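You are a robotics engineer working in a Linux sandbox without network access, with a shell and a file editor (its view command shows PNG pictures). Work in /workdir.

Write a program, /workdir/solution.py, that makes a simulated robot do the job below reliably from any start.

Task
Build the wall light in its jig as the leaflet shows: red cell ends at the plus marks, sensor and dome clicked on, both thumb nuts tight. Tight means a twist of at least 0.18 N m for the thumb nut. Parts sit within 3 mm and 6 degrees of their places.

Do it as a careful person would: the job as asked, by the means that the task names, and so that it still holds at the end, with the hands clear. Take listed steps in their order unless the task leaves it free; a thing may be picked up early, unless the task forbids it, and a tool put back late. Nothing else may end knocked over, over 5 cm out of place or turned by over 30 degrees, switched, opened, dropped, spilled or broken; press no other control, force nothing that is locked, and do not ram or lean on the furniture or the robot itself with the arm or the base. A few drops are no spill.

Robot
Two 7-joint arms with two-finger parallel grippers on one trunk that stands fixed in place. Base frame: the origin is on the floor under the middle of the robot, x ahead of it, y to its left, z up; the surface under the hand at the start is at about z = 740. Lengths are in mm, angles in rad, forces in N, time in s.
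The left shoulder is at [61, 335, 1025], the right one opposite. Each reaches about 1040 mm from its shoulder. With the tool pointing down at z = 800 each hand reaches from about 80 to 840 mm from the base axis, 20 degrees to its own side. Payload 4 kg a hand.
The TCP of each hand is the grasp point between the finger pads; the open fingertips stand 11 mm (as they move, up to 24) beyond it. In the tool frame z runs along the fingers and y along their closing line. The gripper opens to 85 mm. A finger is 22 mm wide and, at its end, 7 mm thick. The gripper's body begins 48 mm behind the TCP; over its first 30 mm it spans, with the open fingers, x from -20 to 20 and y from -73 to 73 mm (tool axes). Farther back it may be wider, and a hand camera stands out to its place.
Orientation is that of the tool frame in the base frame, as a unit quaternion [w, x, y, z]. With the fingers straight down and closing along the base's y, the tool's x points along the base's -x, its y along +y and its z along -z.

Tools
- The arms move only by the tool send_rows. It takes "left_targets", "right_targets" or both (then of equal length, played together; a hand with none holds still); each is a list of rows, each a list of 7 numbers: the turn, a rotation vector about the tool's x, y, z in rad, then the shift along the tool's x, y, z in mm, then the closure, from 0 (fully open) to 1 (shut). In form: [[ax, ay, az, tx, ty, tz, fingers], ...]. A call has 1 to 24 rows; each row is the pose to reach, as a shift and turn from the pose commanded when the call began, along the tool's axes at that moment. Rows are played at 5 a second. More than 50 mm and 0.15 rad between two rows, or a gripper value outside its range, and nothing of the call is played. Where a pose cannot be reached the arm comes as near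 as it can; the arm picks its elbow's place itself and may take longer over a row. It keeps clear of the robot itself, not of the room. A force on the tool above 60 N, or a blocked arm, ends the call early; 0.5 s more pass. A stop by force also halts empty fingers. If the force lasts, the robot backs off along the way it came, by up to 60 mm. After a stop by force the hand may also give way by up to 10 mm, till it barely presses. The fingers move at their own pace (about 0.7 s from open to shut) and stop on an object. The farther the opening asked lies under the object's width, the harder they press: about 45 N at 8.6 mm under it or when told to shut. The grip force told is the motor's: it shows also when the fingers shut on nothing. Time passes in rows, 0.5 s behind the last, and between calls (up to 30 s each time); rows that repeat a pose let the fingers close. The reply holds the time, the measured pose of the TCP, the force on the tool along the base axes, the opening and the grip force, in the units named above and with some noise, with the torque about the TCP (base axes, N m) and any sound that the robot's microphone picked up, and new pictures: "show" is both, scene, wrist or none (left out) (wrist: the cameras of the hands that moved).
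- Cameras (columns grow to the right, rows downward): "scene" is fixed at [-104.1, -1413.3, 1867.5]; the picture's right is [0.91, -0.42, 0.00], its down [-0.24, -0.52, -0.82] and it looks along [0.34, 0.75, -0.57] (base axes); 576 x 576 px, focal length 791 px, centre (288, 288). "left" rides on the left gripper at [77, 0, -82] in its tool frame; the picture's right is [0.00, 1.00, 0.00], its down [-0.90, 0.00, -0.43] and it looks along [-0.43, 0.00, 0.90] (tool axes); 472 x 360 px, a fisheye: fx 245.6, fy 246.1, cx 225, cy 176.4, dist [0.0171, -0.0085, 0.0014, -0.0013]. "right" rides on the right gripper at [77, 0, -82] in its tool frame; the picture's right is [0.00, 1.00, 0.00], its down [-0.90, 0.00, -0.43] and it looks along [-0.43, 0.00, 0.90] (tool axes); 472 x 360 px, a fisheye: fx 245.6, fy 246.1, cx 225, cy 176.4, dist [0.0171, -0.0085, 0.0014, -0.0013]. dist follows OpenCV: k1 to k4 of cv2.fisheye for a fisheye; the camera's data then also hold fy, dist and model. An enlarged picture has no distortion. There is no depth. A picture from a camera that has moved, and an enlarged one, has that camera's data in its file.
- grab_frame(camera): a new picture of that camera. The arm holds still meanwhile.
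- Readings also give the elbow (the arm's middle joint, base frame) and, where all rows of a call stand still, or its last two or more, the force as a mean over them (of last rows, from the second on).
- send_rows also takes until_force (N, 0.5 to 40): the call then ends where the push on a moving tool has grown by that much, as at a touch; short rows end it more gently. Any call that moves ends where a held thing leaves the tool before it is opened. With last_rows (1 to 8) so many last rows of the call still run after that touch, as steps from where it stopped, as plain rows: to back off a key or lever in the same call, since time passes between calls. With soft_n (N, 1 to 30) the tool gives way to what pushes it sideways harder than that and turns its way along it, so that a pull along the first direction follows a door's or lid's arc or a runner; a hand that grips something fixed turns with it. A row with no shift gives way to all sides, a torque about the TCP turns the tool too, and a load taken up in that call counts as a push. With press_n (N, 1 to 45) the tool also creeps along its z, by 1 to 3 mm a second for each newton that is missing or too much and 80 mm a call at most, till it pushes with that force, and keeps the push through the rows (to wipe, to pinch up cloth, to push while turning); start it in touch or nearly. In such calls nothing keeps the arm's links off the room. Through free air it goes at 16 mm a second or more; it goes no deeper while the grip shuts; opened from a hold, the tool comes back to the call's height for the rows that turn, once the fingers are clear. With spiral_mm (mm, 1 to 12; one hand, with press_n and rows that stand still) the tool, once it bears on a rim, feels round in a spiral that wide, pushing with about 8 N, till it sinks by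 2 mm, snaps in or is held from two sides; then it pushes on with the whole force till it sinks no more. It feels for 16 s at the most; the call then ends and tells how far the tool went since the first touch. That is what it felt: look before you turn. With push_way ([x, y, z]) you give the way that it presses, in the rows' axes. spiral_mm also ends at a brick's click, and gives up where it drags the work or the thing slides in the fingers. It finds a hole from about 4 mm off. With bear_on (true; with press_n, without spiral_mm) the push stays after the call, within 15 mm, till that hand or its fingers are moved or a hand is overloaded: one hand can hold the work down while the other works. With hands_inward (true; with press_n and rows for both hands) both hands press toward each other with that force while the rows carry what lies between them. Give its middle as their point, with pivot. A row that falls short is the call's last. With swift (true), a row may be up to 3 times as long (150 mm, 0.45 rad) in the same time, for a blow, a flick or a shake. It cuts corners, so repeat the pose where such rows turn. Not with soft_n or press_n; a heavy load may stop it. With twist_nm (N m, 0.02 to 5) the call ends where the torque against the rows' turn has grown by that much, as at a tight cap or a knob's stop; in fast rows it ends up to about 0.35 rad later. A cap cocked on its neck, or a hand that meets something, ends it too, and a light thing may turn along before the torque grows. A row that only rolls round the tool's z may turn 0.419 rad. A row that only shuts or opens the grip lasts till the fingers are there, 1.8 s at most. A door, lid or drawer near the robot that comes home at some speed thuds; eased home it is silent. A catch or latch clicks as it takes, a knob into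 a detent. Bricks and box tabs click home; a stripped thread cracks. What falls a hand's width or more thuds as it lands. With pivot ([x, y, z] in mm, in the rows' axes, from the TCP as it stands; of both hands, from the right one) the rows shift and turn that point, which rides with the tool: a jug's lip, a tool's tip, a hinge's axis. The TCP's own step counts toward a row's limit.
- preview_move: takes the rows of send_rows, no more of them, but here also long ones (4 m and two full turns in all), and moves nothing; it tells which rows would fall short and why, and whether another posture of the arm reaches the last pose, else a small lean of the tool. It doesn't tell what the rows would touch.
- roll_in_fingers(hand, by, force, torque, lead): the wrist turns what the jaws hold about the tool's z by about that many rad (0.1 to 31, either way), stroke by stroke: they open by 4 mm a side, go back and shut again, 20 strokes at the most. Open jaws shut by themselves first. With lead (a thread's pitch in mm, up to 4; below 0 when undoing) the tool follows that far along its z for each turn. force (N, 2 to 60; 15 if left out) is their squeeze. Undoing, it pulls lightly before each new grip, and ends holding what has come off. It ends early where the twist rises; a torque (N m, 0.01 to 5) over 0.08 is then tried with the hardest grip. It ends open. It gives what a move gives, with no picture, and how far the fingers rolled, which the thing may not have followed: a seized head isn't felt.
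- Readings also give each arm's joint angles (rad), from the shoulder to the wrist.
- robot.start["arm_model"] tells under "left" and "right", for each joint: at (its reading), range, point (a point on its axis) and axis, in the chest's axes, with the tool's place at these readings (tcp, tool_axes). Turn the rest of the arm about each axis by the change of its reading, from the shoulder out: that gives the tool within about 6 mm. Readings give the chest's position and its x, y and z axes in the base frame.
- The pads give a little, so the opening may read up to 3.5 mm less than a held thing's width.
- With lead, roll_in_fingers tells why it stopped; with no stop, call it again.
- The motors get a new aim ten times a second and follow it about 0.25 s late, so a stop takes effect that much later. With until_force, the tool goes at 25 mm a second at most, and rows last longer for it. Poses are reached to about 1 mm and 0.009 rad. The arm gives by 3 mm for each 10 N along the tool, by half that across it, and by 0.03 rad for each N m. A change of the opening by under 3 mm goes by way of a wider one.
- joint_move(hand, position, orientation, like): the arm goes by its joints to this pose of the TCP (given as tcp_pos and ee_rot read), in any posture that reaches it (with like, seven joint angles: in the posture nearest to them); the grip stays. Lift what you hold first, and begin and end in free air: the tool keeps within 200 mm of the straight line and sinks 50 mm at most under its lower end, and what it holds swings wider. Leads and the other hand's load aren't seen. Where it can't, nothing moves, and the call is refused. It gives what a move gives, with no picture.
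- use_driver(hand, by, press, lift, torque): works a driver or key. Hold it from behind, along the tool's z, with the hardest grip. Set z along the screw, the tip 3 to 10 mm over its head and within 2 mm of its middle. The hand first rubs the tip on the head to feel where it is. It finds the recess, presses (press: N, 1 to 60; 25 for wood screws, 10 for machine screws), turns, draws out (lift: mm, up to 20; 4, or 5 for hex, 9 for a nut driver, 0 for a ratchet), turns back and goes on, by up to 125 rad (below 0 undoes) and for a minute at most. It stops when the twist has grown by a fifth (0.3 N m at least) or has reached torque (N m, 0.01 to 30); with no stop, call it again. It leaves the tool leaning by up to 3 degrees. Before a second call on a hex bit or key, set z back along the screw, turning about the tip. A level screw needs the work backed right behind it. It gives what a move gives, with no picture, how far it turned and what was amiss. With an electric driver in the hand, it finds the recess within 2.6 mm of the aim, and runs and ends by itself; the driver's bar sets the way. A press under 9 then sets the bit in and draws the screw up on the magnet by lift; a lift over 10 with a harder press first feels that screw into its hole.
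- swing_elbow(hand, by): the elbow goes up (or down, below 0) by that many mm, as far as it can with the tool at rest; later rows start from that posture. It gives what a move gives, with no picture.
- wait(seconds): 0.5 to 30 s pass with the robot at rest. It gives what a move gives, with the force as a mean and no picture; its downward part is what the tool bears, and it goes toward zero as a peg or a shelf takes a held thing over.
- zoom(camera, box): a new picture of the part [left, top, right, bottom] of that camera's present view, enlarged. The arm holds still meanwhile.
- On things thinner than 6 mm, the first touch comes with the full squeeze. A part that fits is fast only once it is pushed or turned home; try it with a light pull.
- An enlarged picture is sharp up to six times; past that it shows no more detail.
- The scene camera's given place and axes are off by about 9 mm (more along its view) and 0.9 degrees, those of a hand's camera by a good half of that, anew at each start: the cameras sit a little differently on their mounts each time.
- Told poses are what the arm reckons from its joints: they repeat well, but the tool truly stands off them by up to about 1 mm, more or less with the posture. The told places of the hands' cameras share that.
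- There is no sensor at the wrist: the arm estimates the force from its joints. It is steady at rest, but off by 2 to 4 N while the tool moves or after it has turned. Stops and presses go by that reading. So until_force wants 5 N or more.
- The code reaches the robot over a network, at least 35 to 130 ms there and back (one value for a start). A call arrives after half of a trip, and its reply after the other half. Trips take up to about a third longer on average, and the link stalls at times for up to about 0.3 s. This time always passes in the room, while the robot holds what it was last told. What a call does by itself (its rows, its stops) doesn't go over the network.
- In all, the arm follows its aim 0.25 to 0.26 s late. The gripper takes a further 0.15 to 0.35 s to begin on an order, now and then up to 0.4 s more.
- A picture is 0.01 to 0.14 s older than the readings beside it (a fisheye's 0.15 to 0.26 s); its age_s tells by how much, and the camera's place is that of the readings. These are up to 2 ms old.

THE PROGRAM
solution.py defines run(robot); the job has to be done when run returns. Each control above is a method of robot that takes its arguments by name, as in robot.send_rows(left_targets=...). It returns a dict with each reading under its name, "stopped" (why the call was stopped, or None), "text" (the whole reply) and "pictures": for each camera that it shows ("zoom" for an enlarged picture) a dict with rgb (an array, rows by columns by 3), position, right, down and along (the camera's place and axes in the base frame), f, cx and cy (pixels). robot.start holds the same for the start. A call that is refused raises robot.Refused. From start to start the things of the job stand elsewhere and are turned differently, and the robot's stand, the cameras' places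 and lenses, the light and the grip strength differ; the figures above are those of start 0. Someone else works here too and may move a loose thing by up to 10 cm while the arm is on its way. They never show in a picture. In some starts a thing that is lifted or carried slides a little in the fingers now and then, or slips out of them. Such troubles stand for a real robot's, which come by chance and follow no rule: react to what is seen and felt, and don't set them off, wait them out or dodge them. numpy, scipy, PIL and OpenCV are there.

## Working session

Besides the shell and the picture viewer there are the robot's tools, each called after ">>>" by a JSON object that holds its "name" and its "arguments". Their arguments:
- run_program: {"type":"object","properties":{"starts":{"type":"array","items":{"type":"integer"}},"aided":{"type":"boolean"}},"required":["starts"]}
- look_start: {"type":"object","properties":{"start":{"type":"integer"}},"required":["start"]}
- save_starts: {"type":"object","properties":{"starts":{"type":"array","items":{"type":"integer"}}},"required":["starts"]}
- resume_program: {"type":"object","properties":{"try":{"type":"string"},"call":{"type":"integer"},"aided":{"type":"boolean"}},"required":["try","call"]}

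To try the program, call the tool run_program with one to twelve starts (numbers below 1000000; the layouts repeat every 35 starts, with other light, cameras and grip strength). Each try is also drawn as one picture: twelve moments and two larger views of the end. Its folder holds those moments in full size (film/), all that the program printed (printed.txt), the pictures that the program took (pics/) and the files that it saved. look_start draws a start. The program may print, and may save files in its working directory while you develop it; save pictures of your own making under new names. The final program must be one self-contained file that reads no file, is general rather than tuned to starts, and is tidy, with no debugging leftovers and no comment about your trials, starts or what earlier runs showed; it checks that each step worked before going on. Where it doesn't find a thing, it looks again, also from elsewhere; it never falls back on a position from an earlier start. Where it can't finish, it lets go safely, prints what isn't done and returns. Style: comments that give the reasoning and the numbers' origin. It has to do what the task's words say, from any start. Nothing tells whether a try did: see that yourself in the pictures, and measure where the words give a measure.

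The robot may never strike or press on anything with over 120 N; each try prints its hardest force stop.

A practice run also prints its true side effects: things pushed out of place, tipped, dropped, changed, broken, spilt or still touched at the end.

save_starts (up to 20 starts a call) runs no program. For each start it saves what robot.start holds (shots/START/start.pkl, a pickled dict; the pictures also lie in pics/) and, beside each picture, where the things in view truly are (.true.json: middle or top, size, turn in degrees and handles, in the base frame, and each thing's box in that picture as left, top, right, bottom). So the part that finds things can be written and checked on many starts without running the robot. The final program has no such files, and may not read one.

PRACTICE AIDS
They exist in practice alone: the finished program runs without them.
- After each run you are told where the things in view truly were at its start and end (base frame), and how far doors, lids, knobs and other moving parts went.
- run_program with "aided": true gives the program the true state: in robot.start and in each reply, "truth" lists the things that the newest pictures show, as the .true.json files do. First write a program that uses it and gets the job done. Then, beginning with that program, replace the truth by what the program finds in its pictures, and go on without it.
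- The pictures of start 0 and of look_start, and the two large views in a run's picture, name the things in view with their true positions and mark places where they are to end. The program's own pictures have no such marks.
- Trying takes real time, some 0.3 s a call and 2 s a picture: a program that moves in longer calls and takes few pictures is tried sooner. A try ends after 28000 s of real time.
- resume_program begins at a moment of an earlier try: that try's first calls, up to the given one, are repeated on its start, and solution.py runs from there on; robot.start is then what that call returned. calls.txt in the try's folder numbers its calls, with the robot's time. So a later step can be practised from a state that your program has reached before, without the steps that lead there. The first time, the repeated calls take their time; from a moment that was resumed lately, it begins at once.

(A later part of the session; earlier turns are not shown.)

```bash
cd /workdir; cat src/01_geometry.py src/02_parts.py
```

```text
"""Build the sensor wall light in its jig, in the order of the leaflet.

Every part has a model of its edges. The hand cameras first find the parts by colour and outline,
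then the model is fitted to a close-up: before the grip, in the hand above the seat, and in the seat
after letting go. Lengths are in mm, angles in rad, forces in N; a pose is a 4 x 4 matrix.
"""
import contextlib
import functools
import itertools
import re
import typing

import cv2
import numpy as np
from numpy.linalg import inv, norm
from scipy import ndimage, sparse
from scipy.spatial import cKDTree
from scipy.spatial.transform import Rotation

UP = np.array([0.0, 0.0, 1.0])


# ---------------------------------------------------------------------------------------- geometry

def pose(shift=(0, 0, 0), turn=(0, 0, 0)):
    """A pose from a position and a rotation, which is a vector or a matrix."""
    turn = np.array(turn, float)
    T = np.eye(4)
    T[:3, :3] = turn if turn.ndim == 2 else cv2.Rodrigues(turn)[0]
    T[:3, 3] = shift
    return T


def flat(x=0.0, y=0.0, z=0.0, yaw=0.0):
    return pose((x, y, z), (0, 0, yaw))


def nudge(six):
    return pose(six[:3], six[3:6])


def raised(T, height):
    return flat(z=height) @ T


def apply(T, points):
    """Points carried by a pose, or by each of a stack of poses."""
    points = np.asarray(points, float)
    if T.ndim == 2:
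        return points @ T[:3, :3].T + T[:3, 3]
    return points @ T[:, :3, :3].transpose(0, 2, 1) + T[:, None, :3, 3]


def unit(v):
    return v / (norm(v, axis=-1, keepdims=True) + 1e-12)


def wrap(angle, period=2 * np.pi):
    return (angle + period / 2) % period - period / 2


def turn_of(T):
    return Rotation.from_matrix(T[:3, :3]).as_rotvec()


def swing(a, b):
    """The shortest turn that takes direction a to direction b."""
    axis = np.cross(a, b)
    return unit(axis) * np.arctan2(norm(axis), np.dot(a, b))


def yaw_of(T):
    return np.arctan2(T[1, 0], T[0, 0])


def tilt_of(T):
    return np.arccos(np.clip(T[2, 2], -1, 1))


def close(a, b, distance, angle):
    return norm(a[:3, 3] - b[:3, 3]) < distance and norm(turn_of(inv(a) @ b)) < angle


def ramp(value, zero, one):
    return np.clip((value - zero) / (one - zero), 0, 1)


def rect(length, width, z, x=0.0, y=0.0):
    return np.array([[x + a * length / 2, y + b * width / 2, z] for a, b in ((1, -1), (1, 1), (-1, 1), (-1, -1))])


def disc(diameter, z, x=0.0, y=0.0, n=32):
    """A polygon whose sides touch the circle, since edges are sampled at the middle of the sides."""
    a = np.arange(n) * 2 * np.pi / n
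    r = diameter / 2 / np.cos(np.pi / n)
    return np.c_[x + r * np.cos(a), y + r * np.sin(a), np.full(n, z)]


class Chart:
    """A grid over a part of the bench: rows run along x, columns along y."""

    def __init__(self, low, high, cell):
        self.low, self.cell = np.array(low[:2], float), cell
        self.size = tuple(4 * np.ceil((high[:2] - self.low) / cell / 4).astype(int))

    def points(self, z):
        return np.dstack([np.moveaxis(np.indices(self.size), 0, -1) * self.cell + self.low, np.full(self.size, z)])

    def fill(self, image, points, value):
        corners = ((points[:, :2] - self.low) / self.cell * 16)[:, ::-1].round().astype(np.int32)
        cv2.fillConvexPoly(image, cv2.convexHull(corners), float(value), shift=4)

    def read(self, image, points):
        cells = np.clip(((points[..., :2] - self.low) / self.cell).round().astype(int), 0, np.array(self.size) - 1)
        return image[cells[..., 0], cells[..., 1]]


class Shape:
    """Convex solids, and points along their edges, each with the normals of the faces that meet there."""

    def __init__(self, step=1.0):
        self.step = step
        self.solids = []
        self.edges = np.zeros((0, 4, 3))  # point, tangent, normal, normal

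    def _sample(self, lines):
        counts = np.clip(np.round(norm(lines[:, 1] - lines[:, 0], axis=1) / self.step), 1, 70).astype(int)
        share = np.concatenate([(np.arange(k) + 0.5) / k for k in counts])[:, None]
        a, b, first, second = np.repeat(lines, counts, 0).transpose(1, 0, 2)
        self.edges = np.r_[self.edges, np.stack([a + share * (b - a), unit(b - a), first, second], 1)]

    def loft(self, *rings, at=None, edges=True, solid=True):
        """Add the solid through these rings, which run anticlockwise and are listed from the bottom up."""
        here = np.array(rings) if at is None else apply(at, rings)
        after = np.roll(here, -1, 1)
        sides = unit(np.cross(after[:-1] - here[:-1], here[1:] - here[:-1]))
        top = np.broadcast_to(unit(np.cross(here[0, 1] - here[0, 0], here[0, 2] - here[0, 1])), here[:1].shape)
        faces = np.concatenate([-top, sides, top])
        if edges:
            self._sample(np.stack([here, after, faces[:-1], faces[1:]], 2).reshape(-1, 4, 3))
            self._sample(np.stack([here[:-1], here[1:], sides, np.roll(sides, 1, 1)], 2).reshape(-1, 4, 3))
        if solid:
            normals = np.r_[faces[0, :1], sides.reshape(-1, 3), faces[-1, :1]]
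            through = np.r_[here[0, :1], here[:-1].reshape(-1, 3), here[-1, :1]]
            self.solids.append((normals, (normals * through).sum(1), here.reshape(-1, 3)))
        return self

    def box(self, length, width, bottom, top, x=0.0, y=0.0, **how):
        return self.loft(rect(length, width, bottom, x, y), rect(length, width, top, x, y), **how)

    def lathe(self, *profile, x=0.0, n=32, **how):
        """Add a round solid; the profile lists (diameter, height)."""
        return self.loft(*[disc(d, z, x, n=n) for d, z in profile], **how)

    def mark(self, ring, at=np.eye(4)):
        """Add an outline that lies on a face: a hole or a print."""
        ring = apply(at, ring)
        up = np.broadcast_to(at[:3, 2], ring.shape)
        self._sample(np.stack([ring, np.roll(ring, -1, 0), up, 0 * up], 1))
        return self

    def include(self, other, at):
        """Add another shape at a pose."""
        edges = other.edges @ at[:3, :3].T
        edges[:, 0] += at[:3, 3]
        self.edges = np.r_[self.edges, edges]
        for normals, offsets, corners in other.solids:
            turned = normals @ at[:3, :3].T
            self.solids.append((turned, offsets + turned @ at[:3, 3], apply(at, corners)))

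    def hides(self, points, eye):
        """Which points lie behind one of the solids, seen from the eye."""
        way = unit(eye - points)
        hidden = np.zeros(len(points), bool)
        for normals, offsets, corners in self.solids:
            middle = corners.mean(0)
            near = np.flatnonzero((way @ (eye - middle)) ** 2
                                  > ((eye - middle) ** 2).sum() - ((corners - middle) ** 2).sum(1).max())
            rate = way[near] @ normals.T
            cut = (offsets - 0.05 - points[near] @ normals.T) / np.where(abs(rate) < 1e-9, 1e-9, rate)
            hidden[near] |= np.where(rate < 0, cut, 0).max(1, initial=0) < np.where(rate >= 0, cut, 1e9).min(1)
        return hidden

    def outline(self, eye):
        """Points and tangents of the silhouettes and creases that the eye sees, and of marks not seen edge-on."""
        point, _, first, second = self.edges.transpose(1, 0, 2)
        way = unit(eye - point)
        a, b = (way * first).sum(1) > 0.12 * ~second.any(1), (way * second).sum(1) > 0
        seen = self.edges[(a != b) | (a & ((first * second).sum(1) < 0.82)), :2]
        return seen[~self.hides(seen[:, 0], eye)]


# ------------------------------------------------------------------------------------------- parts
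# All sizes are measured from close-ups. A part's frame lies in the middle of its underside, x along it.

BOTH = (1, -1)
STUDS = (127, -127)
LEDS = (96, 65, 34, -34, -65, -96)
BAYS = (55.5, -13.5, -82.5)
UNDERSIDE = pose(turn=(np.pi, 0, 0))


def jig_shape():
    shape = Shape(1.5).box(329, 88.7, -6, -0.6, edges=False).mark(rect(329, 88.7, -0.6))
    for a in BOTH:
        for length, width, x, y in [(10.3, 39.7, 145.5 * a, 0)] + [(23.7, 10.3, 114.8 * a, 32.7 * b) for b in BOTH]:
            shape.loft(rect(length, width, 0, x, y), rect(length, width, 7.85, x, y),
                       rect(length - 5.6, width - 5.6, 10.75, x, y))
        for b in BOTH:
            shape.mark(disc(8.4, 0.3, 155.5 * a, 35.9 * b, 16))
    return shape


def rack_shape():
    shape = Shape(1.5).box(134, 80, 0, 4)
    for x, a, b in itertools.product((-44, 0, 44), BOTH, BOTH):
        shape.box(3, 6, 4, 12, x + 11.2 * a, 22 * b)
    return shape


def case_shape():
    """The board's bay and the plus marks are toward +x."""
    shape = Shape().box(279, 53, 0, 3.6, edges=False)
    for a, x in zip(BOTH, STUDS):
        shape.box(279.8, 2.8, 0.2, 11.4, y=25.5 * a).box(2.8, 48.2, 0.2, 11.4, 138.5 * a)
        shape.box(24.8, 2, 3.6, 9.7, 104.9, 19.55 * a)
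        shape.loft(rect(17.7, 46.4, 3.6, x), rect(17.7, 46.4, 22.1, x), rect(13.1, 41.8, 25.1, x))
        shape.lathe((5, 25), (5, 46.5), x=x, n=16).lathe((5, 46.5), (5, 60.1), (3, 61.3), x=x, n=16)
    for x in (-116.9, -48, 20.9, 89.8):
        shape.box(2.7, 24.9, 3.6, 17.55, x)
    arm = np.array([[4.05, -1.25, 3.7], [4.05, 1.25, 3.7], [1.25, 1.25, 3.7]])
    plus = np.concatenate([apply(flat(yaw=k * np.pi / 2), arm) for k in range(4)])
    for x in BAYS:
        for a, b in itertools.product(BOTH, BOTH):
            shape.box(5.8, 2.8, 3.6, 12.9, x + 22 * a, 11.1 * b)
        for y in (-18.5, 0, 18.5):
            shape.mark(plus, flat(x + 27, y))
    return shape


def board_shape():
    shape = Shape(0.7).box(25.5, 35.9, 0.1, 1.6).box(13.7, 13.7, 1.6, 18)
    for a, b in itertools.product(BOTH, BOTH):
        shape.box(5.9, 4, 1.6, 3, 6 * a, 13 * b)
    return shape


def cell_shape():
    """The red end is toward +x; as a solid of its own it gives an edge where the colour changes."""
    plus, minus = (pose((0, 0, 9), (0, side * np.pi / 2, 0)) for side in BOTH)
    return (Shape().lathe((15.9, -32.4), (18.35, -31.6), (18.35, 19.55), at=plus).mark(disc(12.5, 32.5), minus)
            .lathe((18.4, 19.55), (18.4, 30.8), (16.5, 31.6), at=plus).mark(disc(6.4, 32.4, n=16), plus))


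def strip_shape():
    shape = Shape().box(268.8, 40, 0, 1.6)
    for a, x in zip(BOTH, STUDS):
        shape.mark(disc(6.05, 1.6, x, n=16)).box(24.6, 1.8, 1.6, 4.8, y=11.4 * a).box(1.8, 24.6, 1.6, 4.8, 11.4 * a)
    for x in LEDS:
        shape.lathe((9.05, 1.6), (9.05, 2.9), (5.2, 6.15), x=x, n=24)
    return shape


def cup_shape():
    return Shape().lathe((26.7, 0), (26.9, 16.1)).mark(disc(24.3, 16.1)).mark(disc(11, 0), UNDERSIDE)


def lens_shape():
    shape = Shape().box(91.9, 32.75, 8.6, 10.4)
    for x in (-31, 0, 31):
        shape.lathe((12, 0), (20, 8.6), x=x, n=16)
    return shape


def hood_shape():
    shape = Shape().box(280, 54, 0, 37, solid=False).box(280, 54, 35, 37, edges=False)
    shape.lathe((20.7, 37), (20.7, 39.85), (18.6, 40.9)).mark(disc(14.5, 40.9))
    for a, x in zip(BOTH, STUDS):
        shape.box(280, 2.4, 0, 35, y=25.8 * a, edges=False).box(2.4, 54, 0, 35, 138.8 * a, edges=False)
        shape.mark(disc(6.2, 37, x, n=16))
    for x in LEDS:
        shape.mark(disc(23.7, 37, x)).mark(disc(23.7, -35, x), UNDERSIDE)
    return shape


def nut_shape():
    shape = Shape(0.7).lathe((13.5, 0), (13.5, 5)).lathe((25, 5), (24.05, 14.6))
    return shape.mark(disc(24.05, 14.6)).mark(disc(5.6, 14.6)).mark(disc(5.6, 0), UNDERSIDE)  # the clean top rim counts twice


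def tip_reach(width):
    """How far the fingertips stand beyond the TCP: they ride on 57.5 mm links, at 11 mm when open."""
    return np.sqrt(57.5 ** 2 - (width / 2 - 5.5) ** 2) - 33


@functools.lru_cache(None)
def hand_shape(width):
    """What the gripper hides from its camera at this opening, in the tool frame and a little oversize."""
    inner, tip = width / 2 - 0.4, tip_reach(width)
    shape = Shape().box(62, 76, -110, -62, edges=False)
    for side in (flat(), flat(yaw=np.pi)):
        def section(depth, near, far, z):
            return rect(depth, far - near, z, y=(near + far) / 2)
        shape.loft(section(23, inner, inner + 7, tip - 38), section(23, inner, inner + 7, tip - 2), at=side, edges=False)
        shape.loft(section(29, inner + 4, inner + 16, tip - 38), section(24, inner + 4, inner + 15, tip - 7),
                   at=side, edges=False)
        shape.loft(section(41, 5, 78, -85), section(41, inner, inner + 38, tip - 45),
                   section(41, inner, inner + 18, tip - 35), at=side, edges=False)
    return shape


# The side of the two shut pads that faces the camera: a mark whose place in the tool frame never changes.
PAD_SIDE = pose((11, 0, 4.5), (0, np.pi / 2, 0))
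PADS = Shape(0.3).mark(rect(34, 11.31, 0)).mark(rect(34, 1.5, 0))
FINGERS = Shape(0.3).mark(np.array([(16.9, 11.8, 0), (-4, 12, 0), (-8.3, 9.8, 0), (-8.3, -9.8, 0), (-4, -12, 0), (16.9, -11.8, 0)]))


class Kind:
    """A sort of thing. `paint` lists (colour, outline) as it looks from above; `ways` is how many turns about
    z look alike, 0 for a round thing; `crisp` is the support that its edges get where they truly are."""

    def __init__(self, name, shape, paint, ways, crisp):
        self.name, self.shape, self.paint, self.ways, self.crisp = name, shape, paint, ways, crisp
        self.corners = np.concatenate([solid[2] for solid in shape.solids])
        self.radius = norm(self.corners[:, :2], axis=1).max()
        self.height = self.corners[:, 2].max()


JIG = Kind('jig', jig_shape(), [('pale', rect(329, 88, 0))], 2, 0.35)
RACK = Kind('rack', rack_shape(), [('grey', rect(134, 80, 0))], 2, 0.3)
CASE = Kind('back case', case_shape(), [('grey', rect(280, 54, 0))], 1, 0.25)
BOARD = Kind('driver board', board_shape(), [('resin', rect(25, 35, 0)), ('grey', rect(14, 14, 0))], 2, 0.28)
CELL = Kind('cell', cell_shape(), [('blue', rect(53, 18, 0, -6)), ('red', rect(12, 18, 0, 26.5))], 1, 0.55)
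STRIP = Kind('lamp strip', strip_shape(), [('white', rect(267, 40, 0))], 2, 0.35)
SENSOR = Kind('sensor', Shape(0.7).box(19.9, 19.9, 0.2, 14).lathe((8.9, 14), (8.9, 17.4)),
              [('orange', rect(20, 20, 0)), (None, disc(9, 0))], 4, 0.45)
CUP = Kind('reflector cup', cup_shape(), [('plain', disc(27, 0)), ('glitter', disc(15, 0))], 0, 0.52)
LENS = Kind('lens', lens_shape(), [('haze', rect(92, 33, 0))], 2, 0.6)
HOOD = Kind('hood', hood_shape(), [('yellow', rect(280, 54, 0))] + [(None, disc(24, 0, x)) for x in LEDS], 2, 0.45)
NUT = Kind('thumb nut', nut_shape(), [('black', disc(25, 0))], 0, 0.5)
DOME = Kind('dome', Shape(0.7).lathe((25.9, 0.2), (25.9, 8.9), (23.1, 13.9), (20.7, 15.9), (16, 17.3), (8, 18.8)),
            [('pale', disc(24, 0))], 0, 0.64)
STUD = Kind('stud', Shape(0.3).lathe((5, 0), (5, 11.1), (3, 12.3)), [], 0, 0.4)  # what stands out of the hood

KIT = {JIG: 1, RACK: 1, CASE: 1, BOARD: 1, CELL: 3, STRIP: 1, SENSOR: 1, CUP: 6, LENS: 2, HOOD: 1, NUT: 2, DOME: 1}
RESTS_AT = {JIG: 5.8, STRIP: 12}  # above the bench: the jig's frame is on top of its plate, the strip lies on two rests


class Grip(typing.NamedTuple):
    """How a part is held: the fingers close along its y."""
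    width: float
    middle: float  # height of the faces that the pads press on
    tips: float  # height of the fingertips, which must clear both the bench and the part's seat
    entry: float  # how far above its seat the part is clear of what guides it
    slide: float = 0  # how far off its middle it may be held
    roll: float = 0  # how far the hand may lean across the closing line before the higher finger misses it


GRIPS = {CASE: Grip(54, 6.5, 1.5, 11, 30, 0.07), BOARD: Grip(14, 12, 6, 21), CELL: Grip(18.2, 9, 1.5, 14, 5, 0.2),
         STRIP: Grip(40, 0.8, -9, 37, 30, 0.12), SENSOR: Grip(20, 10, 6, 3.5), CUP: Grip(26.8, 9, 3, 5),
         LENS: Grip(33, 9.5, 1, 8, 15, 0.15), HOOD: Grip(54, 27, 16, 50, 30, 0.2),
         NUT: Grip(25.2, 9.5, 4, 13), DOME: Grip(25.8, 5, 1.5, 4)}
SOCKET = Grip(24.6, 3.2, 1.7, 37)  # the pads slide off the thin edge of a strip that lies flat on the mat
STUD_BLOCK = Grip(19, 17, 13, 0)  # a case that lies too far out is fetched nearer by one of these,
RAKE = Grip(25, 9.5, 2.5, 0)  # and a lens that is hard to get at is raked with the open fingers
# Long parts that have rolled over by these angles are taken off their middle, which is left to the other hand.
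TURNED = {STRIP: {np.pi: Grip(40, 0.8, 4.6, 0, 35)}, LENS: {np.pi: Grip(33, 9.5, 10.4, 0, 25)},
          HOOD: {np.pi: Grip(54, 10, 20, 0, 35), **{side * np.pi / 2: Grip(37, 18.5, 18.5, 0, 35) for side in BOTH}}}
```

```bash
cd /workdir; cat src/03_vision.py src/04_find.py
```

```text
# ------------------------------------------------------------------------------------------ vision

def doubled(way):
    """Directions as vectors of twice their angle, since an edge runs both ways."""
    return np.stack([way[..., 0] ** 2 - way[..., 1] ** 2, 2 * way.prod(-1)], -1)


class View:
    """A picture from a hand camera, with the tool's pose and opening and the camera's pose on the tool."""

    def __init__(self, picture, hand, width, mount):
        self.hand, self.width, self.pose = hand, width, hand @ mount
        self.rgb = np.asarray(picture['rgb'], np.float32)
        self.focal = np.array([picture['f'], picture.get('fy', picture['f'])])
        self.centre = np.array([picture['cx'], picture['cy']])
        self.fisheye = picture['dist'] if picture.get('model') == 'fisheye' else None
        # The square root evens out the grain, so that edges between dark faces count too.
        self.tones = cv2.GaussianBlur(np.sqrt(self.rgb + 8) * 16, (0, 0), 0.8)

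    def pixels(self, q):
        """Where points given in the camera's frame show."""
        if self.fisheye is None:
            return q[..., :2] / np.maximum(q[..., 2:], 1e-3) * self.focal + self.centre
        r = norm(q[..., :2], axis=-1, keepdims=True) + 1e-9
        t = np.minimum(np.arctan2(r, q[..., 2:]), 1.5)
        return q[..., :2] / r * t * np.polyval([*self.fisheye[::-1], 1], t * t) * self.focal + self.centre

    def project(self, points):
        return self.pixels(apply(inv(self.pose), points))

    def scale(self, points):
        """Pixels to a mm at these points."""
        return self.focal[0] / np.median(norm(points - self.pose[:3, 3], axis=-1))

    def at_height(self, at, z):
        """A measured pose moved to its known height along the line from the camera to the pads,
        since along that line both the camera's place and a thing's distance are least sure."""
        line = (self.hand @ PAD_SIDE - self.pose)[:3, 3]
        return pose(line * (z - at[2, 3]) / line[2]) @ at

    def shows(self, points, covers=()):
        """Which points are in the picture and not behind the hand or one of the covers (shape, pose)."""
        uv = self.project(points)
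        clear = (uv > 3).all(1) & (uv < np.array(self.rgb.shape[1::-1]) - 4).all(1)
        if self.fisheye is not None:
            clear &= norm((uv - self.centre) / self.focal, axis=1) < 1.05  # the lens ends here
        for shape, at in [(hand_shape(round(self.width)), self.hand), *covers]:
            back = inv(at)
            clear[clear] = ~shape.hides(apply(back, points[clear]), apply(back, self.pose[:3, 3]))
        return clear

    def outline(self, shape, at, covers=()):
        edges = shape.outline(apply(inv(at), self.pose[:3, 3]))
        return edges[self.shows(apply(at, edges[:, 0]), covers)]

    @staticmethod
    def read(image, uv, how=cv2.INTER_LINEAR):
        uv = uv.astype(np.float32)
        return cv2.remap(image, uv[..., 0], uv[..., 1], how, borderMode=cv2.BORDER_REPLICATE)

    def levelled(self, spot, half, cell):
        """This view as a camera in the same place would have it looking straight down, cut to a square round
        a spot. In it a thing keeps its looks as it moves sideways."""
        chart, eye = Chart(spot - half, spot + half, cell), self.pose[:3, 3]
        row, column = (eye[:2] - chart.low) / cell
        smooth = cv2.GaussianBlur(self.rgb, (0, 0), 0.4 * cell * self.scale(spot))
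        picture = dict(rgb=self.read(smooth, self.project(chart.points(spot[2]))),
                       f=(eye[2] - spot[2]) / cell, cx=column, cy=row)
        return View(picture, self.hand, self.width, inv(self.hand) @ pose(eye, [[0, 1, 0], [1, 0, 0], [0, 0, -1]]))

    def trace(self, edges, seen_at):
        """Pixels and directions of the edges of a shape whose pose in the camera's frame is seen_at."""
        uv = self.pixels(apply(seen_at, edges[:, 0]))
        return uv, unit(self.pixels(apply(seen_at, edges[:, 0] + 0.1 * edges[:, 1])) - uv)

    def mat(self):
        """The colour of the bench's green mat in this picture, if it shows."""
        r, g, b = self.rgb.transpose(2, 0, 1)
        green = (g > 1.3 * r + 5) & (g > b)
        return np.median(self.rgb[green], 0) if green.mean() > 0.02 else None

    def grain(self):
        """The way the edges run at each pixel, doubled; near 1 long at a clear edge."""
        gx, gy = (cv2.Sobel(self.tones, -1, a, 1 - a, scale=1 / 8) for a in (1, 0))
        xx, yy, xy = (gx * gx).sum(2), (gy * gy).sum(2), (gx * gy).sum(2)
        field = np.dstack([yy - xx, -2 * xy]) / (cv2.dilate(xx + yy, None) + 9)[..., None]
        field[[0, -1]] = field[:, [0, -1]] = 0
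        return field

    def discount(self, known):
        """Take out of the grain what known things (shape, pose) account for, lest it support something else."""
        field = np.zeros_like(self.grain)
        for k, (shape, at) in enumerate(known):
            radius = int(1.2 * self.scale(at[:3, 3]) + 1)
            for uv, way in zip(*self.trace(self.outline(shape, at, known[:k] + known[k + 1:]), inv(self.pose) @ at)):
                cv2.circle(field, uv.round().astype(int).tolist(), radius, doubled(way).tolist(), -1)
        self.grain -= field * (field * self.grain).sum(2, keepdims=True).clip(0)

    def support(self, edges, poses, blur=0.0):
        """For each pose, how well edges in the picture run along these edges: 0 by chance, 1 at best."""
        field = cv2.GaussianBlur(self.grain, (0, 0), blur) if blur else self.grain
        uv, way = self.trace(edges, inv(self.pose) @ poses)
        return (self.read(field, uv) * doubled(way)).sum(-1).mean(-1)

    def match(self, edges, seen_at, reach):
        """Search across each edge for the picture's edge: its pixels, the normals, and weights."""
        uv, way = self.trace(edges, seen_at)
        across = way[:, ::-1] * [1, -1]
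        steps = np.arange(-np.ceil(reach) - 1.5, np.ceil(reach) + 1.6, 0.5)
        line = uv[:, None] + steps[:, None] * across[:, None]
        profile = sum(self.read(self.tones, line + a * way[:, None], cv2.INTER_CUBIC) for a in (-1.5, 0, 1.5)) / 3
        slope = norm(profile[:, 2:] - profile[:, :-2], axis=2)
        before, here, after, steps = slope[:, :-2], slope[:, 1:-1], slope[:, 2:], steps[2:-2]
        peaks = np.where((here >= before) & (here > after), here, 0)
        best = np.argmax(peaks / (peaks + 8) * np.exp(-1.1 * (steps / reach) ** 2), 1)
        before, here, after = (a[np.arange(len(best)), best] for a in (before, peaks, after))
        offset = steps[best] + np.clip(0.25 * (after - before) / np.maximum(2 * here - before - after, 1e-6), -1, 1)
        return uv + offset[:, None] * across, across, here ** 2 / (here ** 2 + 25)


def adjust(sights, spread, reaches, start=None):
    """Robust least squares on edges. A sight is (view, edges, function from the unknowns to the shape's
    pose in the camera's frame); `spread` is how far each unknown is expected to be off zero."""
    spread = np.array(spread, float)
    x = np.zeros(len(spread)) if start is None else np.array(start, float)
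    free = np.flatnonzero(spread)
    for reach in reaches:
        matches = [view.match(edges, seen_at(x), reach) for view, edges, seen_at in sights]

        def misses(y):
            return np.concatenate([((view.pixels(apply(seen_at(y), edges[:, 0])) - uv) * across).sum(1)
                                   for (view, edges, seen_at), (uv, across, _) in zip(sights, matches)])
        miss, trust = misses(x), np.concatenate([m[2] for m in matches])
        slopes = np.array([(misses(x + 1e-3 * np.diag(spread)[k]) - miss) / 1e-3 for k in free]).T
        step = np.zeros(len(free))
        for _ in range(6):
            # Neighbouring points err alike, so ten of them count as one.
            weight = 0.1 * trust / (1 + ((miss + slopes @ step) / (reach / 3.5)) ** 2)
            step = -np.linalg.solve(slopes.T @ (slopes * weight[:, None]) + np.eye(len(free)),
                                    slopes.T @ (weight * miss) + x[free] / spread[free])
        x[free] += step * spread[free]
    return x


def nudges(six):
    poses = np.tile(np.eye(4), (len(six), 1, 1))
    poses[:, :3, 3], poses[:, :3, :3] = six[:, :3], Rotation.from_rotvec(six[:, 3:]).as_matrix()
    return poses


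def search(seen, guess, spans):
    """The nudge within +-spans (shifts, then turns) with most support, from a coarse grid to ever finer ones.
    The grid lies along the principal directions of motion in the picture, so its steps are alike in pixels."""
    seen = [(view, edges[::len(edges) // 150 + 1], len(edges)) for view, edges in seen]
    probes = guess @ nudges(np.r_[np.zeros((1, 6)), 0.01 * np.diag(spans)])
    uv = np.concatenate([view.project(apply(probes, edges[:, 0])) for view, edges, _ in seen], 1)
    axes, extents, _ = np.linalg.svd((uv[1:] - uv[0]).reshape(6, -1) / 0.01 / np.sqrt(uv.shape[1]), full_matrices=False)
    limits = abs(axes).sum(0) * extents
    step = 1.5
    while np.prod(2 * np.round(limits / step) + 1) > 3000:
        step *= 1.15
    best, counts = np.zeros((1, 6)), np.round(limits / step)
    while step > 0.9:
        moves = np.stack(np.meshgrid(*[np.arange(-n, n + 1) for n in counts]), -1).reshape(-1, 6)
        shares = np.unique((best[:, None] + moves * step / (extents + 1e-9) @ axes.T).reshape(-1, 6).round(6), axis=0)
        shares = shares[abs(shares).max(1) < 1.25]
        poses = guess @ nudges(shares * spans)
        score = sum(weight * view.support(edges, poses, 0.35 * step) for view, edges, weight in seen)
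        best = shares[np.argsort(-score)[:30]]
        step /= 2
        counts = np.minimum(np.round(limits / step), 1)
    return best[0] * spans


def fit(views, shape, guess, spread, spans=None, covers=()):
    """The pose near `guess` at which the shape best fits the views, and the support that it has there.
    With `spans` a search comes first, since the edges alone pull only from a few pixels off."""
    def outlines(at):
        found = [(view, view.outline(shape, at, covers)) for view in views]
        return [(view, edges) for view, edges in found if len(edges) >= 12]
    seen, x = outlines(guess), np.zeros(6)
    if seen and spans is not None:
        x = search(seen, guess, np.array(spans, float))
        seen = outlines(guess @ nudge(x))
    if not seen:
        return guess, 0.0
    sights = [(view, edges, lambda y, T=inv(view.pose) @ guess: T @ nudge(y)) for view, edges in seen]
    at = guess @ nudge(adjust(sights, spread, (5, 4, 3, 2, 2), x))
    return at, np.average([view.support(edges, at[None])[0] for view, edges in seen],
                          weights=[len(edges) for _, edges in seen])


def fit_lengthwise(views, shape, guess, covers):
    """A long part's sides fit anywhere along it, and its holes or LEDs every 31 mm: find where most of it fits."""
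    def evidence(result):
        return (result[1] - 0.3) * sum(len(view.outline(shape, result[0], covers)) for view in views)
    return max((fit(views, shape, guess @ flat(shift), (9, 1, 1, 0.01, 0.01, 0.01), (13, 1, 0, 0, 0, 0), covers)
                for shift in range(-93, 94, 31)), key=evidence)


# ---------------------------------------------------------------------------------- finding things

MAT = np.float32([58, 100, 86])  # the green of the bench's mat in average light


class Thing:
    """A thing on the bench, with a score for how surely it is what it seems."""

    def __init__(self, kind, at, score=2.5):
        self.kind, self.pose, self.score = kind, at, score

    @property
    def middle(self):
        return apply(self.pose, (0, 0, self.kind.height / 2))

    @property
    def points(self):
        return apply(self.pose, self.kind.shape.edges[::3, 0])

    def covers(self, point, margin=0.0):
        hull = cv2.convexHull(apply(self.pose, self.kind.corners)[:, :2].astype(np.float32))
        return cv2.pointPolygonTest(hull, (float(point[0]), float(point[1])), True) > -margin


def top_view(views, chart, z):
    """The views as one picture of the plane at height z, each spot taken from those that see it nearest and
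    steepest. The mat serves as a colour card, which undoes exposure and colour cast."""
    points = chart.points(z)
    total, weights = np.zeros(points.shape), np.full(chart.size, 1e-30)
    for view in views:
        seen = view.shows(points[::4, ::4].reshape(-1, 3)).reshape(chart.size[0] // 4, -1)
        seen = cv2.erode(seen.astype(np.uint8), None).repeat(4, 0).repeat(4, 1)
        gain = 1.0 if view.mat is None else MAT / view.mat
        ray = points - view.pose[:3, 3]
        weight = seen * (300 * ray[..., 2] ** 2 / norm(ray, axis=2) ** 3) ** 10
        total += view.read(view.rgb, view.project(points)) * gain * weight[..., None]
        weights += weight
    return (total / weights[..., None]).astype(np.float32)


def colours(top):
    """How far each spot of a top view has each colour. The mat reads warm -0.25, cool -0.07, light 81."""
    r, g, b = top.transpose(2, 0, 1)
    warm, cool, light = (r - g) / (r + g + 10), (b - g) / (b + g + 10), top.mean(2)
    plain = ramp(warm, -0.14, -0.07) * ramp(warm, 0.13, 0.07) * ramp(abs(cool), 0.14, 0.08)
    contrast = cv2.morphologyEx(light, cv2.MORPH_GRADIENT, np.ones((3, 3)))
    mat = ramp(warm, -0.1, -0.16) * ramp(cool, 0.03, -0.01)
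    mat_cool = cv2.blur(mat * cool, (31, 31)) / (cv2.blur(mat, (31, 31)) + 1e-3)
    return {
        'mat': mat,
        'plain': plain,
        'black': plain * ramp(light, 115, 90) * (light > 0),
        'grey': plain * ramp(light, 175, 145) * (light > 0),
        'haze': plain * ramp(light, 100, 115),
        'pale': plain * ramp(light, 110, 135),
        'white': plain * ramp(light, 140, 175),
        'glitter': plain * ramp(contrast / (light + 60), 0.12, 0.3),
        'resin': ramp(warm, -0.05, -0.1) * ramp(cool - mat_cool, -0.005, -0.03),
        'yellow': ramp(cool, -0.2, -0.3) * ramp(warm, -0.05, 0) * ramp(warm, 0.2, 0.14),
        'orange': ramp(warm, 0.1, 0.16) * ramp(cool, -0.05, -0.1),
        'red': ramp(warm, 0.12, 0.22) * ramp(cool, -0.14, -0.08),
        'blue': ramp(cool, 0.06, 0.13)}


def outlines_like(kind, maps, chart, count):
    """Up to `count` (score, x, y, yaw) where the kind's colours fill its outline and end there."""
    shrink = 2 if kind.radius > 60 else 1
    cell = chart.cell * shrink
    half = 2 * cell * np.ceil((kind.radius + 14) / cell / 2)
    stamp = Chart((-half, -half), (half, half), cell)
    names = {name for name, _ in kind.paint if name}
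    rim = kind.paint[0][0] if kind.paint[0][0] in ('yellow', 'orange', 'blue') else 'plain'
    bench = bench_outline(maps['mat'])[::shrink, ::shrink]
    maps = {name: cv2.blur(maps[name], (shrink, shrink))[::shrink, ::shrink] for name in names | {rim}}
    turns = int(np.clip(kind.radius, 24, 90) / kind.ways) if kind.ways else 1
    yaws, scores = np.arange(turns) * 2 * np.pi / max(kind.ways, 1) / turns, []
    for yaw in yaws:
        patches = np.zeros(stamp.size, np.uint8)
        for k, (_, outline) in enumerate(kind.paint, 1):
            stamp.fill(patches, apply(flat(yaw=yaw), outline), k)
        away = cv2.distanceTransform((patches == 0).astype(np.uint8), cv2.DIST_L2, 3) * cell
        areas = [(rim, (away > 3) & (away < 11))] + [(name, patches == k) for k, (name, _) in enumerate(kind.paint, 1) if name]
        spill, *filled = [cv2.filter2D(maps[name], -1, area / area.sum()).clip(0) for name, area in areas]
        scores.append(np.prod(filled, 0) ** (1 / len(filled)) * (1 - spill))
    best, found = np.max(scores, 0) * bench, []
    while len(found) < count and best.max() > 0.2:
        i, j = np.unravel_index(best.argmax(), best.shape)
        found.append((best[i, j], *(chart.low + cell * np.array([i, j])), yaws[np.argmax([s[i, j] for s in scores])]))
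        cv2.circle(best, (int(j), int(i)), int(max(18, kind.radius / 2) / cell), 0, -1)
    return found


def best_views(views, kind, at, count):
    """The views that show most of a thing, and largest."""
    points = apply(at, kind.shape.edges[::7, 0])
    worth = np.array([view.shows(points).mean() ** 3 * view.scale(points) for view in views])
    return [views[k] for k in np.argsort(-worth)[:count] if worth[k] > 0.5 * worth.max()]


def right_colour(views, kind, at):
    """Whether a thing has its kind's colour where it seems to lie. Nut, cup and dome have much the same outline;
    in units of the mat's brightness a nut is dark all over (up to 0.8), the dome is light all over (from 1.6),
    and a cup's mirror is both (under 1.1 and over 1.25). From the side they are darker."""
    inside = np.concatenate([disc(d, kind.height - (9 if kind is CELL else 2), n=2 * d) for d in (8, 11, 14, 16)])
    if kind in TURNED:  # any two long edges might be such a part's sides
        inside = inside * (*kind.corners.max(0)[:2] / 9, 0) + GRIPS[kind].middle * UP
    inside = apply(at, inside)
    for view in views:
        shown = view.shows(inside)
        if view.mat is None or shown.mean() < (0.4 if kind in TURNED else 1):
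            continue
        rgb = view.read(view.rgb, view.project(inside[shown])[None])
        dark, light = np.percentile(rgb.sum(2) / view.mat.sum(), (10, 90))
        seen = NUT if light < 1.03 else DOME if dark > 1.35 else CUP
        if kind in (NUT, CUP, DOME) and seen is not kind and (tilt_of(at) < 0.35 or (kind, seen) not in ((CUP, NUT), (DOME, CUP))):
            return False
        shares = colours(rgb * (MAT / view.mat))
        if kind in (SENSOR, CELL, HOOD) and sum(shares[name].mean() for name, _ in kind.paint if name) < 0.15:
            return False
        if kind in (LENS, STRIP) and shares['mat'].mean() > 0.3:
            return False
    return True


def bench_outline(mat):
    """The hull of the mat in a top view; beyond the bench's edge lie things of all colours."""
    inside = np.zeros(mat.shape, np.uint8)
    spots = cv2.findNonZero(cv2.morphologyEx((mat > 0.5).astype(np.uint8), cv2.MORPH_OPEN, np.ones((9, 9))))
    return inside if spots is None else cv2.fillConvexPoly(inside, cv2.convexHull(spots), 1)


def find_things(views, wanted, chart, table):
    """Things lying on the bench as they usually do, the likeliest first; `wanted` counts them by kind."""
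    maps = functools.cache(lambda z: colours(top_view(views, chart, table + z)))
    found = []
    for kind, count in wanted.items():
        for score, x, y, yaw in outlines_like(kind, maps(37 if kind is HOOD else 10), chart, count + 3):
            guess = flat(x, y, table + RESTS_AT.get(kind, 0), yaw)
            seen = best_views(views, kind, guess, 2)
            turn = 11 / kind.radius * bool(kind.ways)
            # The case's outline doesn't tell which end has the board's bay; its inside does.
            at, support = max((fit(seen, kind.shape, guess @ flat(yaw=flip), (9, 9, 1, 0, 0, turn), (9, 9, 0, 0, 0, turn))
                               for flip in ((0, np.pi) if kind is CASE else (0,))), key=lambda result: result[1])
            if score + support / kind.crisp > 1 and right_colour(seen[:1], kind, at):
                found.append(Thing(kind, raised(at, guess[2, 3] - at[2, 3]), score + support / kind.crisp))
    kept = []
    for thing in sorted(found, key=lambda thing: -thing.score):
        rivals = [other for other in kept if {other.kind, thing.kind} != {RACK, CELL}]
        if not any(other.covers(thing.middle) or thing.covers(other.middle) for other in rivals):
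            kept.append(thing)
    return kept


def strange_spots(view, kind, things, chart, table):
    """Where something of about this kind's size lies on the mat that is none of the known things."""
    points = chart.points(table + 8)
    top = top_view([view], chart, table + 8)
    known = np.zeros(view.rgb.shape[:2], np.uint8)
    for thing in things:
        cv2.fillConvexPoly(known, cv2.convexHull(view.project(thing.points).astype(np.int32)), 1)
    mat, unknown = colours(top)['mat'], view.read(cv2.dilate(known, None), view.project(points)) == 0
    strange = (mat < 0.5) & (top[..., 1] > 0) & unknown & (bench_outline(mat) > 0)
    patches, count = ndimage.label(ndimage.binary_opening(strange, np.ones((3, 3))))
    usual = cv2.contourArea(cv2.convexHull(kind.corners[:, :2].astype(np.float32))) / chart.cell ** 2
    return [points[patches == k].mean(0) for k in range(1, count + 1) if 0.2 < (patches == k).sum() / usual < 3]


def postures(kind):
    """The turns in which a fallen part is looked for. A small one may lie any way up, a long one lies on a face."""
    def turns(count, ways=1):
        return np.arange(count // ways) * 2 * np.pi / count
    if kind.radius < 30:
        angles = [(yaw, tip, spin) for tip in np.linspace(0, np.pi, 13) for yaw in turns(int(23 * np.sin(tip)) + 1)
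                  for spin in turns(24, kind.ways or 24)]
    else:
        angles = [(yaw, roll, np.pi / 2) for roll in (0, *TURNED.get(kind, ())) for yaw in turns(2 * int(kind.radius), kind.ways)]
        angles += [(0, tip * np.pi / 2, 0) for tip in BOTH if kind is CELL]
    return Rotation.from_euler('ZYZ', angles).as_matrix()


def clarity(kind, at):
    """A tipped nut shows a fluted outline and black edges on black, which get half the usual support."""
    return 0.5 if kind is NUT and tilt_of(at) > 0.35 else 1


def locate(views, kind, spot, heights, known, possible):
    """A thing of this kind in any posture near a spot, with its middle at one of the heights, or None. The
    outline of each posture is slid over each view; the best matches of all views together are then fitted."""
    cell, reach = max(1.0, kind.radius / 60), 30 + kind.radius / 4
    across = np.arange(-reach, reach, 1.5 * cell)
    middles = np.stack(np.meshgrid(spot[0] + across, spot[1] + across, heights), -1).reshape(len(across), -1, 3)
    levelled = [view.levelled(spot, kind.radius + reach + 15, cell) for view in views]
    for view in views + levelled:
        view.discount(known)
    fields = [(view, cv2.GaussianBlur(view.grain, (0, 0), 1.0), view.project(middles)) for view in levelled]
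    guesses = []
    for turn in postures(kind):
        at, score = pose(spot, turn) @ flat(z=-kind.height / 2), 0
        for view, field, where in fields:
            uv, way = view.trace(kind.shape.outline(apply(inv(at), view.pose[:3, 3])), inv(view.pose) @ at)
            uv = (uv - view.project(spot)).round().astype(int)
            stamp = np.zeros((2 * abs(uv).max() + 1,) * 2 + (2,), np.float32)
            stamp[tuple(uv.T[::-1] + len(stamp) // 2)] = doubled(way)
            score += view.read(sum(cv2.filter2D(field[..., k], -1, stamp[..., k]) for k in (0, 1)) / norm(stamp), where)
        guesses.append((score.max(), pose(middles.reshape(-1, 3)[score.argmax()] - spot) @ at))
    guesses = guesses[:1] + sorted(guesses, key=lambda guess: -guess[0])[:20 if kind.radius < 30 else 6]
    spans = None if kind.radius < 30 else (6, 6, 10, 0.5 * (kind is not CELL), 0.3, 0.03)
    best, most = None, 0
    for _, guess in guesses:
        at = fit(views, kind.shape, guess, (5, 5, 5, 0.2, 0.2, 0.2), spans)[0] if spans else guess
        for seen in (levelled, views):
            at, support = fit(seen, kind.shape, at, (5, 5, 5, 0.2, 0.2, 0.2), covers=known)
        if kind.radius > 100 and support > 0.5 * kind.crisp:
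            at = fit_lengthwise(views, kind.shape, at, known)[0]
            at, support = fit(views, kind.shape, at, (5, 5, 5, 0.2, 0.2, 0.2), (3, 3, 10, 0.1, 0.16, 0.02), known)
        thing = Thing(kind, at, 1 + support / kind.crisp)
        shown, whole = (sum(len(view.outline(kind.shape, at, covers)) for view in views) for covers in (known, ()))
        evidence = (support - (0.3 if kind is LENS else 0.1)) * shown  # a lens's cones show faintly through it too
        enough = clarity(kind, at) * (0.6 * kind.crisp if kind.radius > 40 else max(0.7 * kind.crisp, 0.34))
        if support > enough and shown > 0.4 * whole and evidence > most and possible(thing) and right_colour(views, kind, at):
            best, most = thing, evidence
    return best


def mount_from_pads(view):
    """The camera's pose on the tool as far as a close-up of the shut pads tells it: all but its tilt."""
    pads = view.hand @ PAD_SIDE
    pads = pads @ nudge(search([(view, np.r_[PADS.edges, FINGERS.edges][:, :2])], pads, np.array([16, 10, 14, 0, 0, 0])))
    sight = view, PADS.edges[:, :2], lambda x: inv(view.pose) @ pads @ nudge(x)
    return PAD_SIDE @ inv(pads @ nudge(adjust([sight], (9, 9, 9, 0.015, 0.015, 0.015), (9, 7, 5, 4, 3, 2)))) @ view.pose


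def calibrate(mounts, close_ups, rounds, jig):
    """Both cameras' poses on their tools: the pads fix a camera to its hand, and its tilt
    follows from the jig, which is level and in the same place in every view."""
    def sight(k, view, edges, at):
        return view, edges, lambda x: inv(view.hand @ mounts[k] @ nudge(x[6 * k:])) @ at(x)
    sights = []
    for k, close_up in enumerate(close_ups):
        sights += [sight(k, close_up, PADS.edges[:, :2], lambda x, pads=close_up.hand @ PAD_SIDE: pads)] * 3
        for pair in rounds:
            edges = pair[k].outline(JIG.shape, jig)
            if len(edges) > 150:
                sights.append(sight(k, pair[k], edges, lambda x: jig @ nudge(x[12:])))
    x = adjust(sights, [4, 4, 4, 0.015, 0.015, 0.015] * 2 + [5, 5, 0.5, 0, 0, 0.02], (8, 6, 5, 4, 3, 3, 2, 2))
    return [mount @ nudge(x[6 * k:]) for k, mount in enumerate(mounts)]
```

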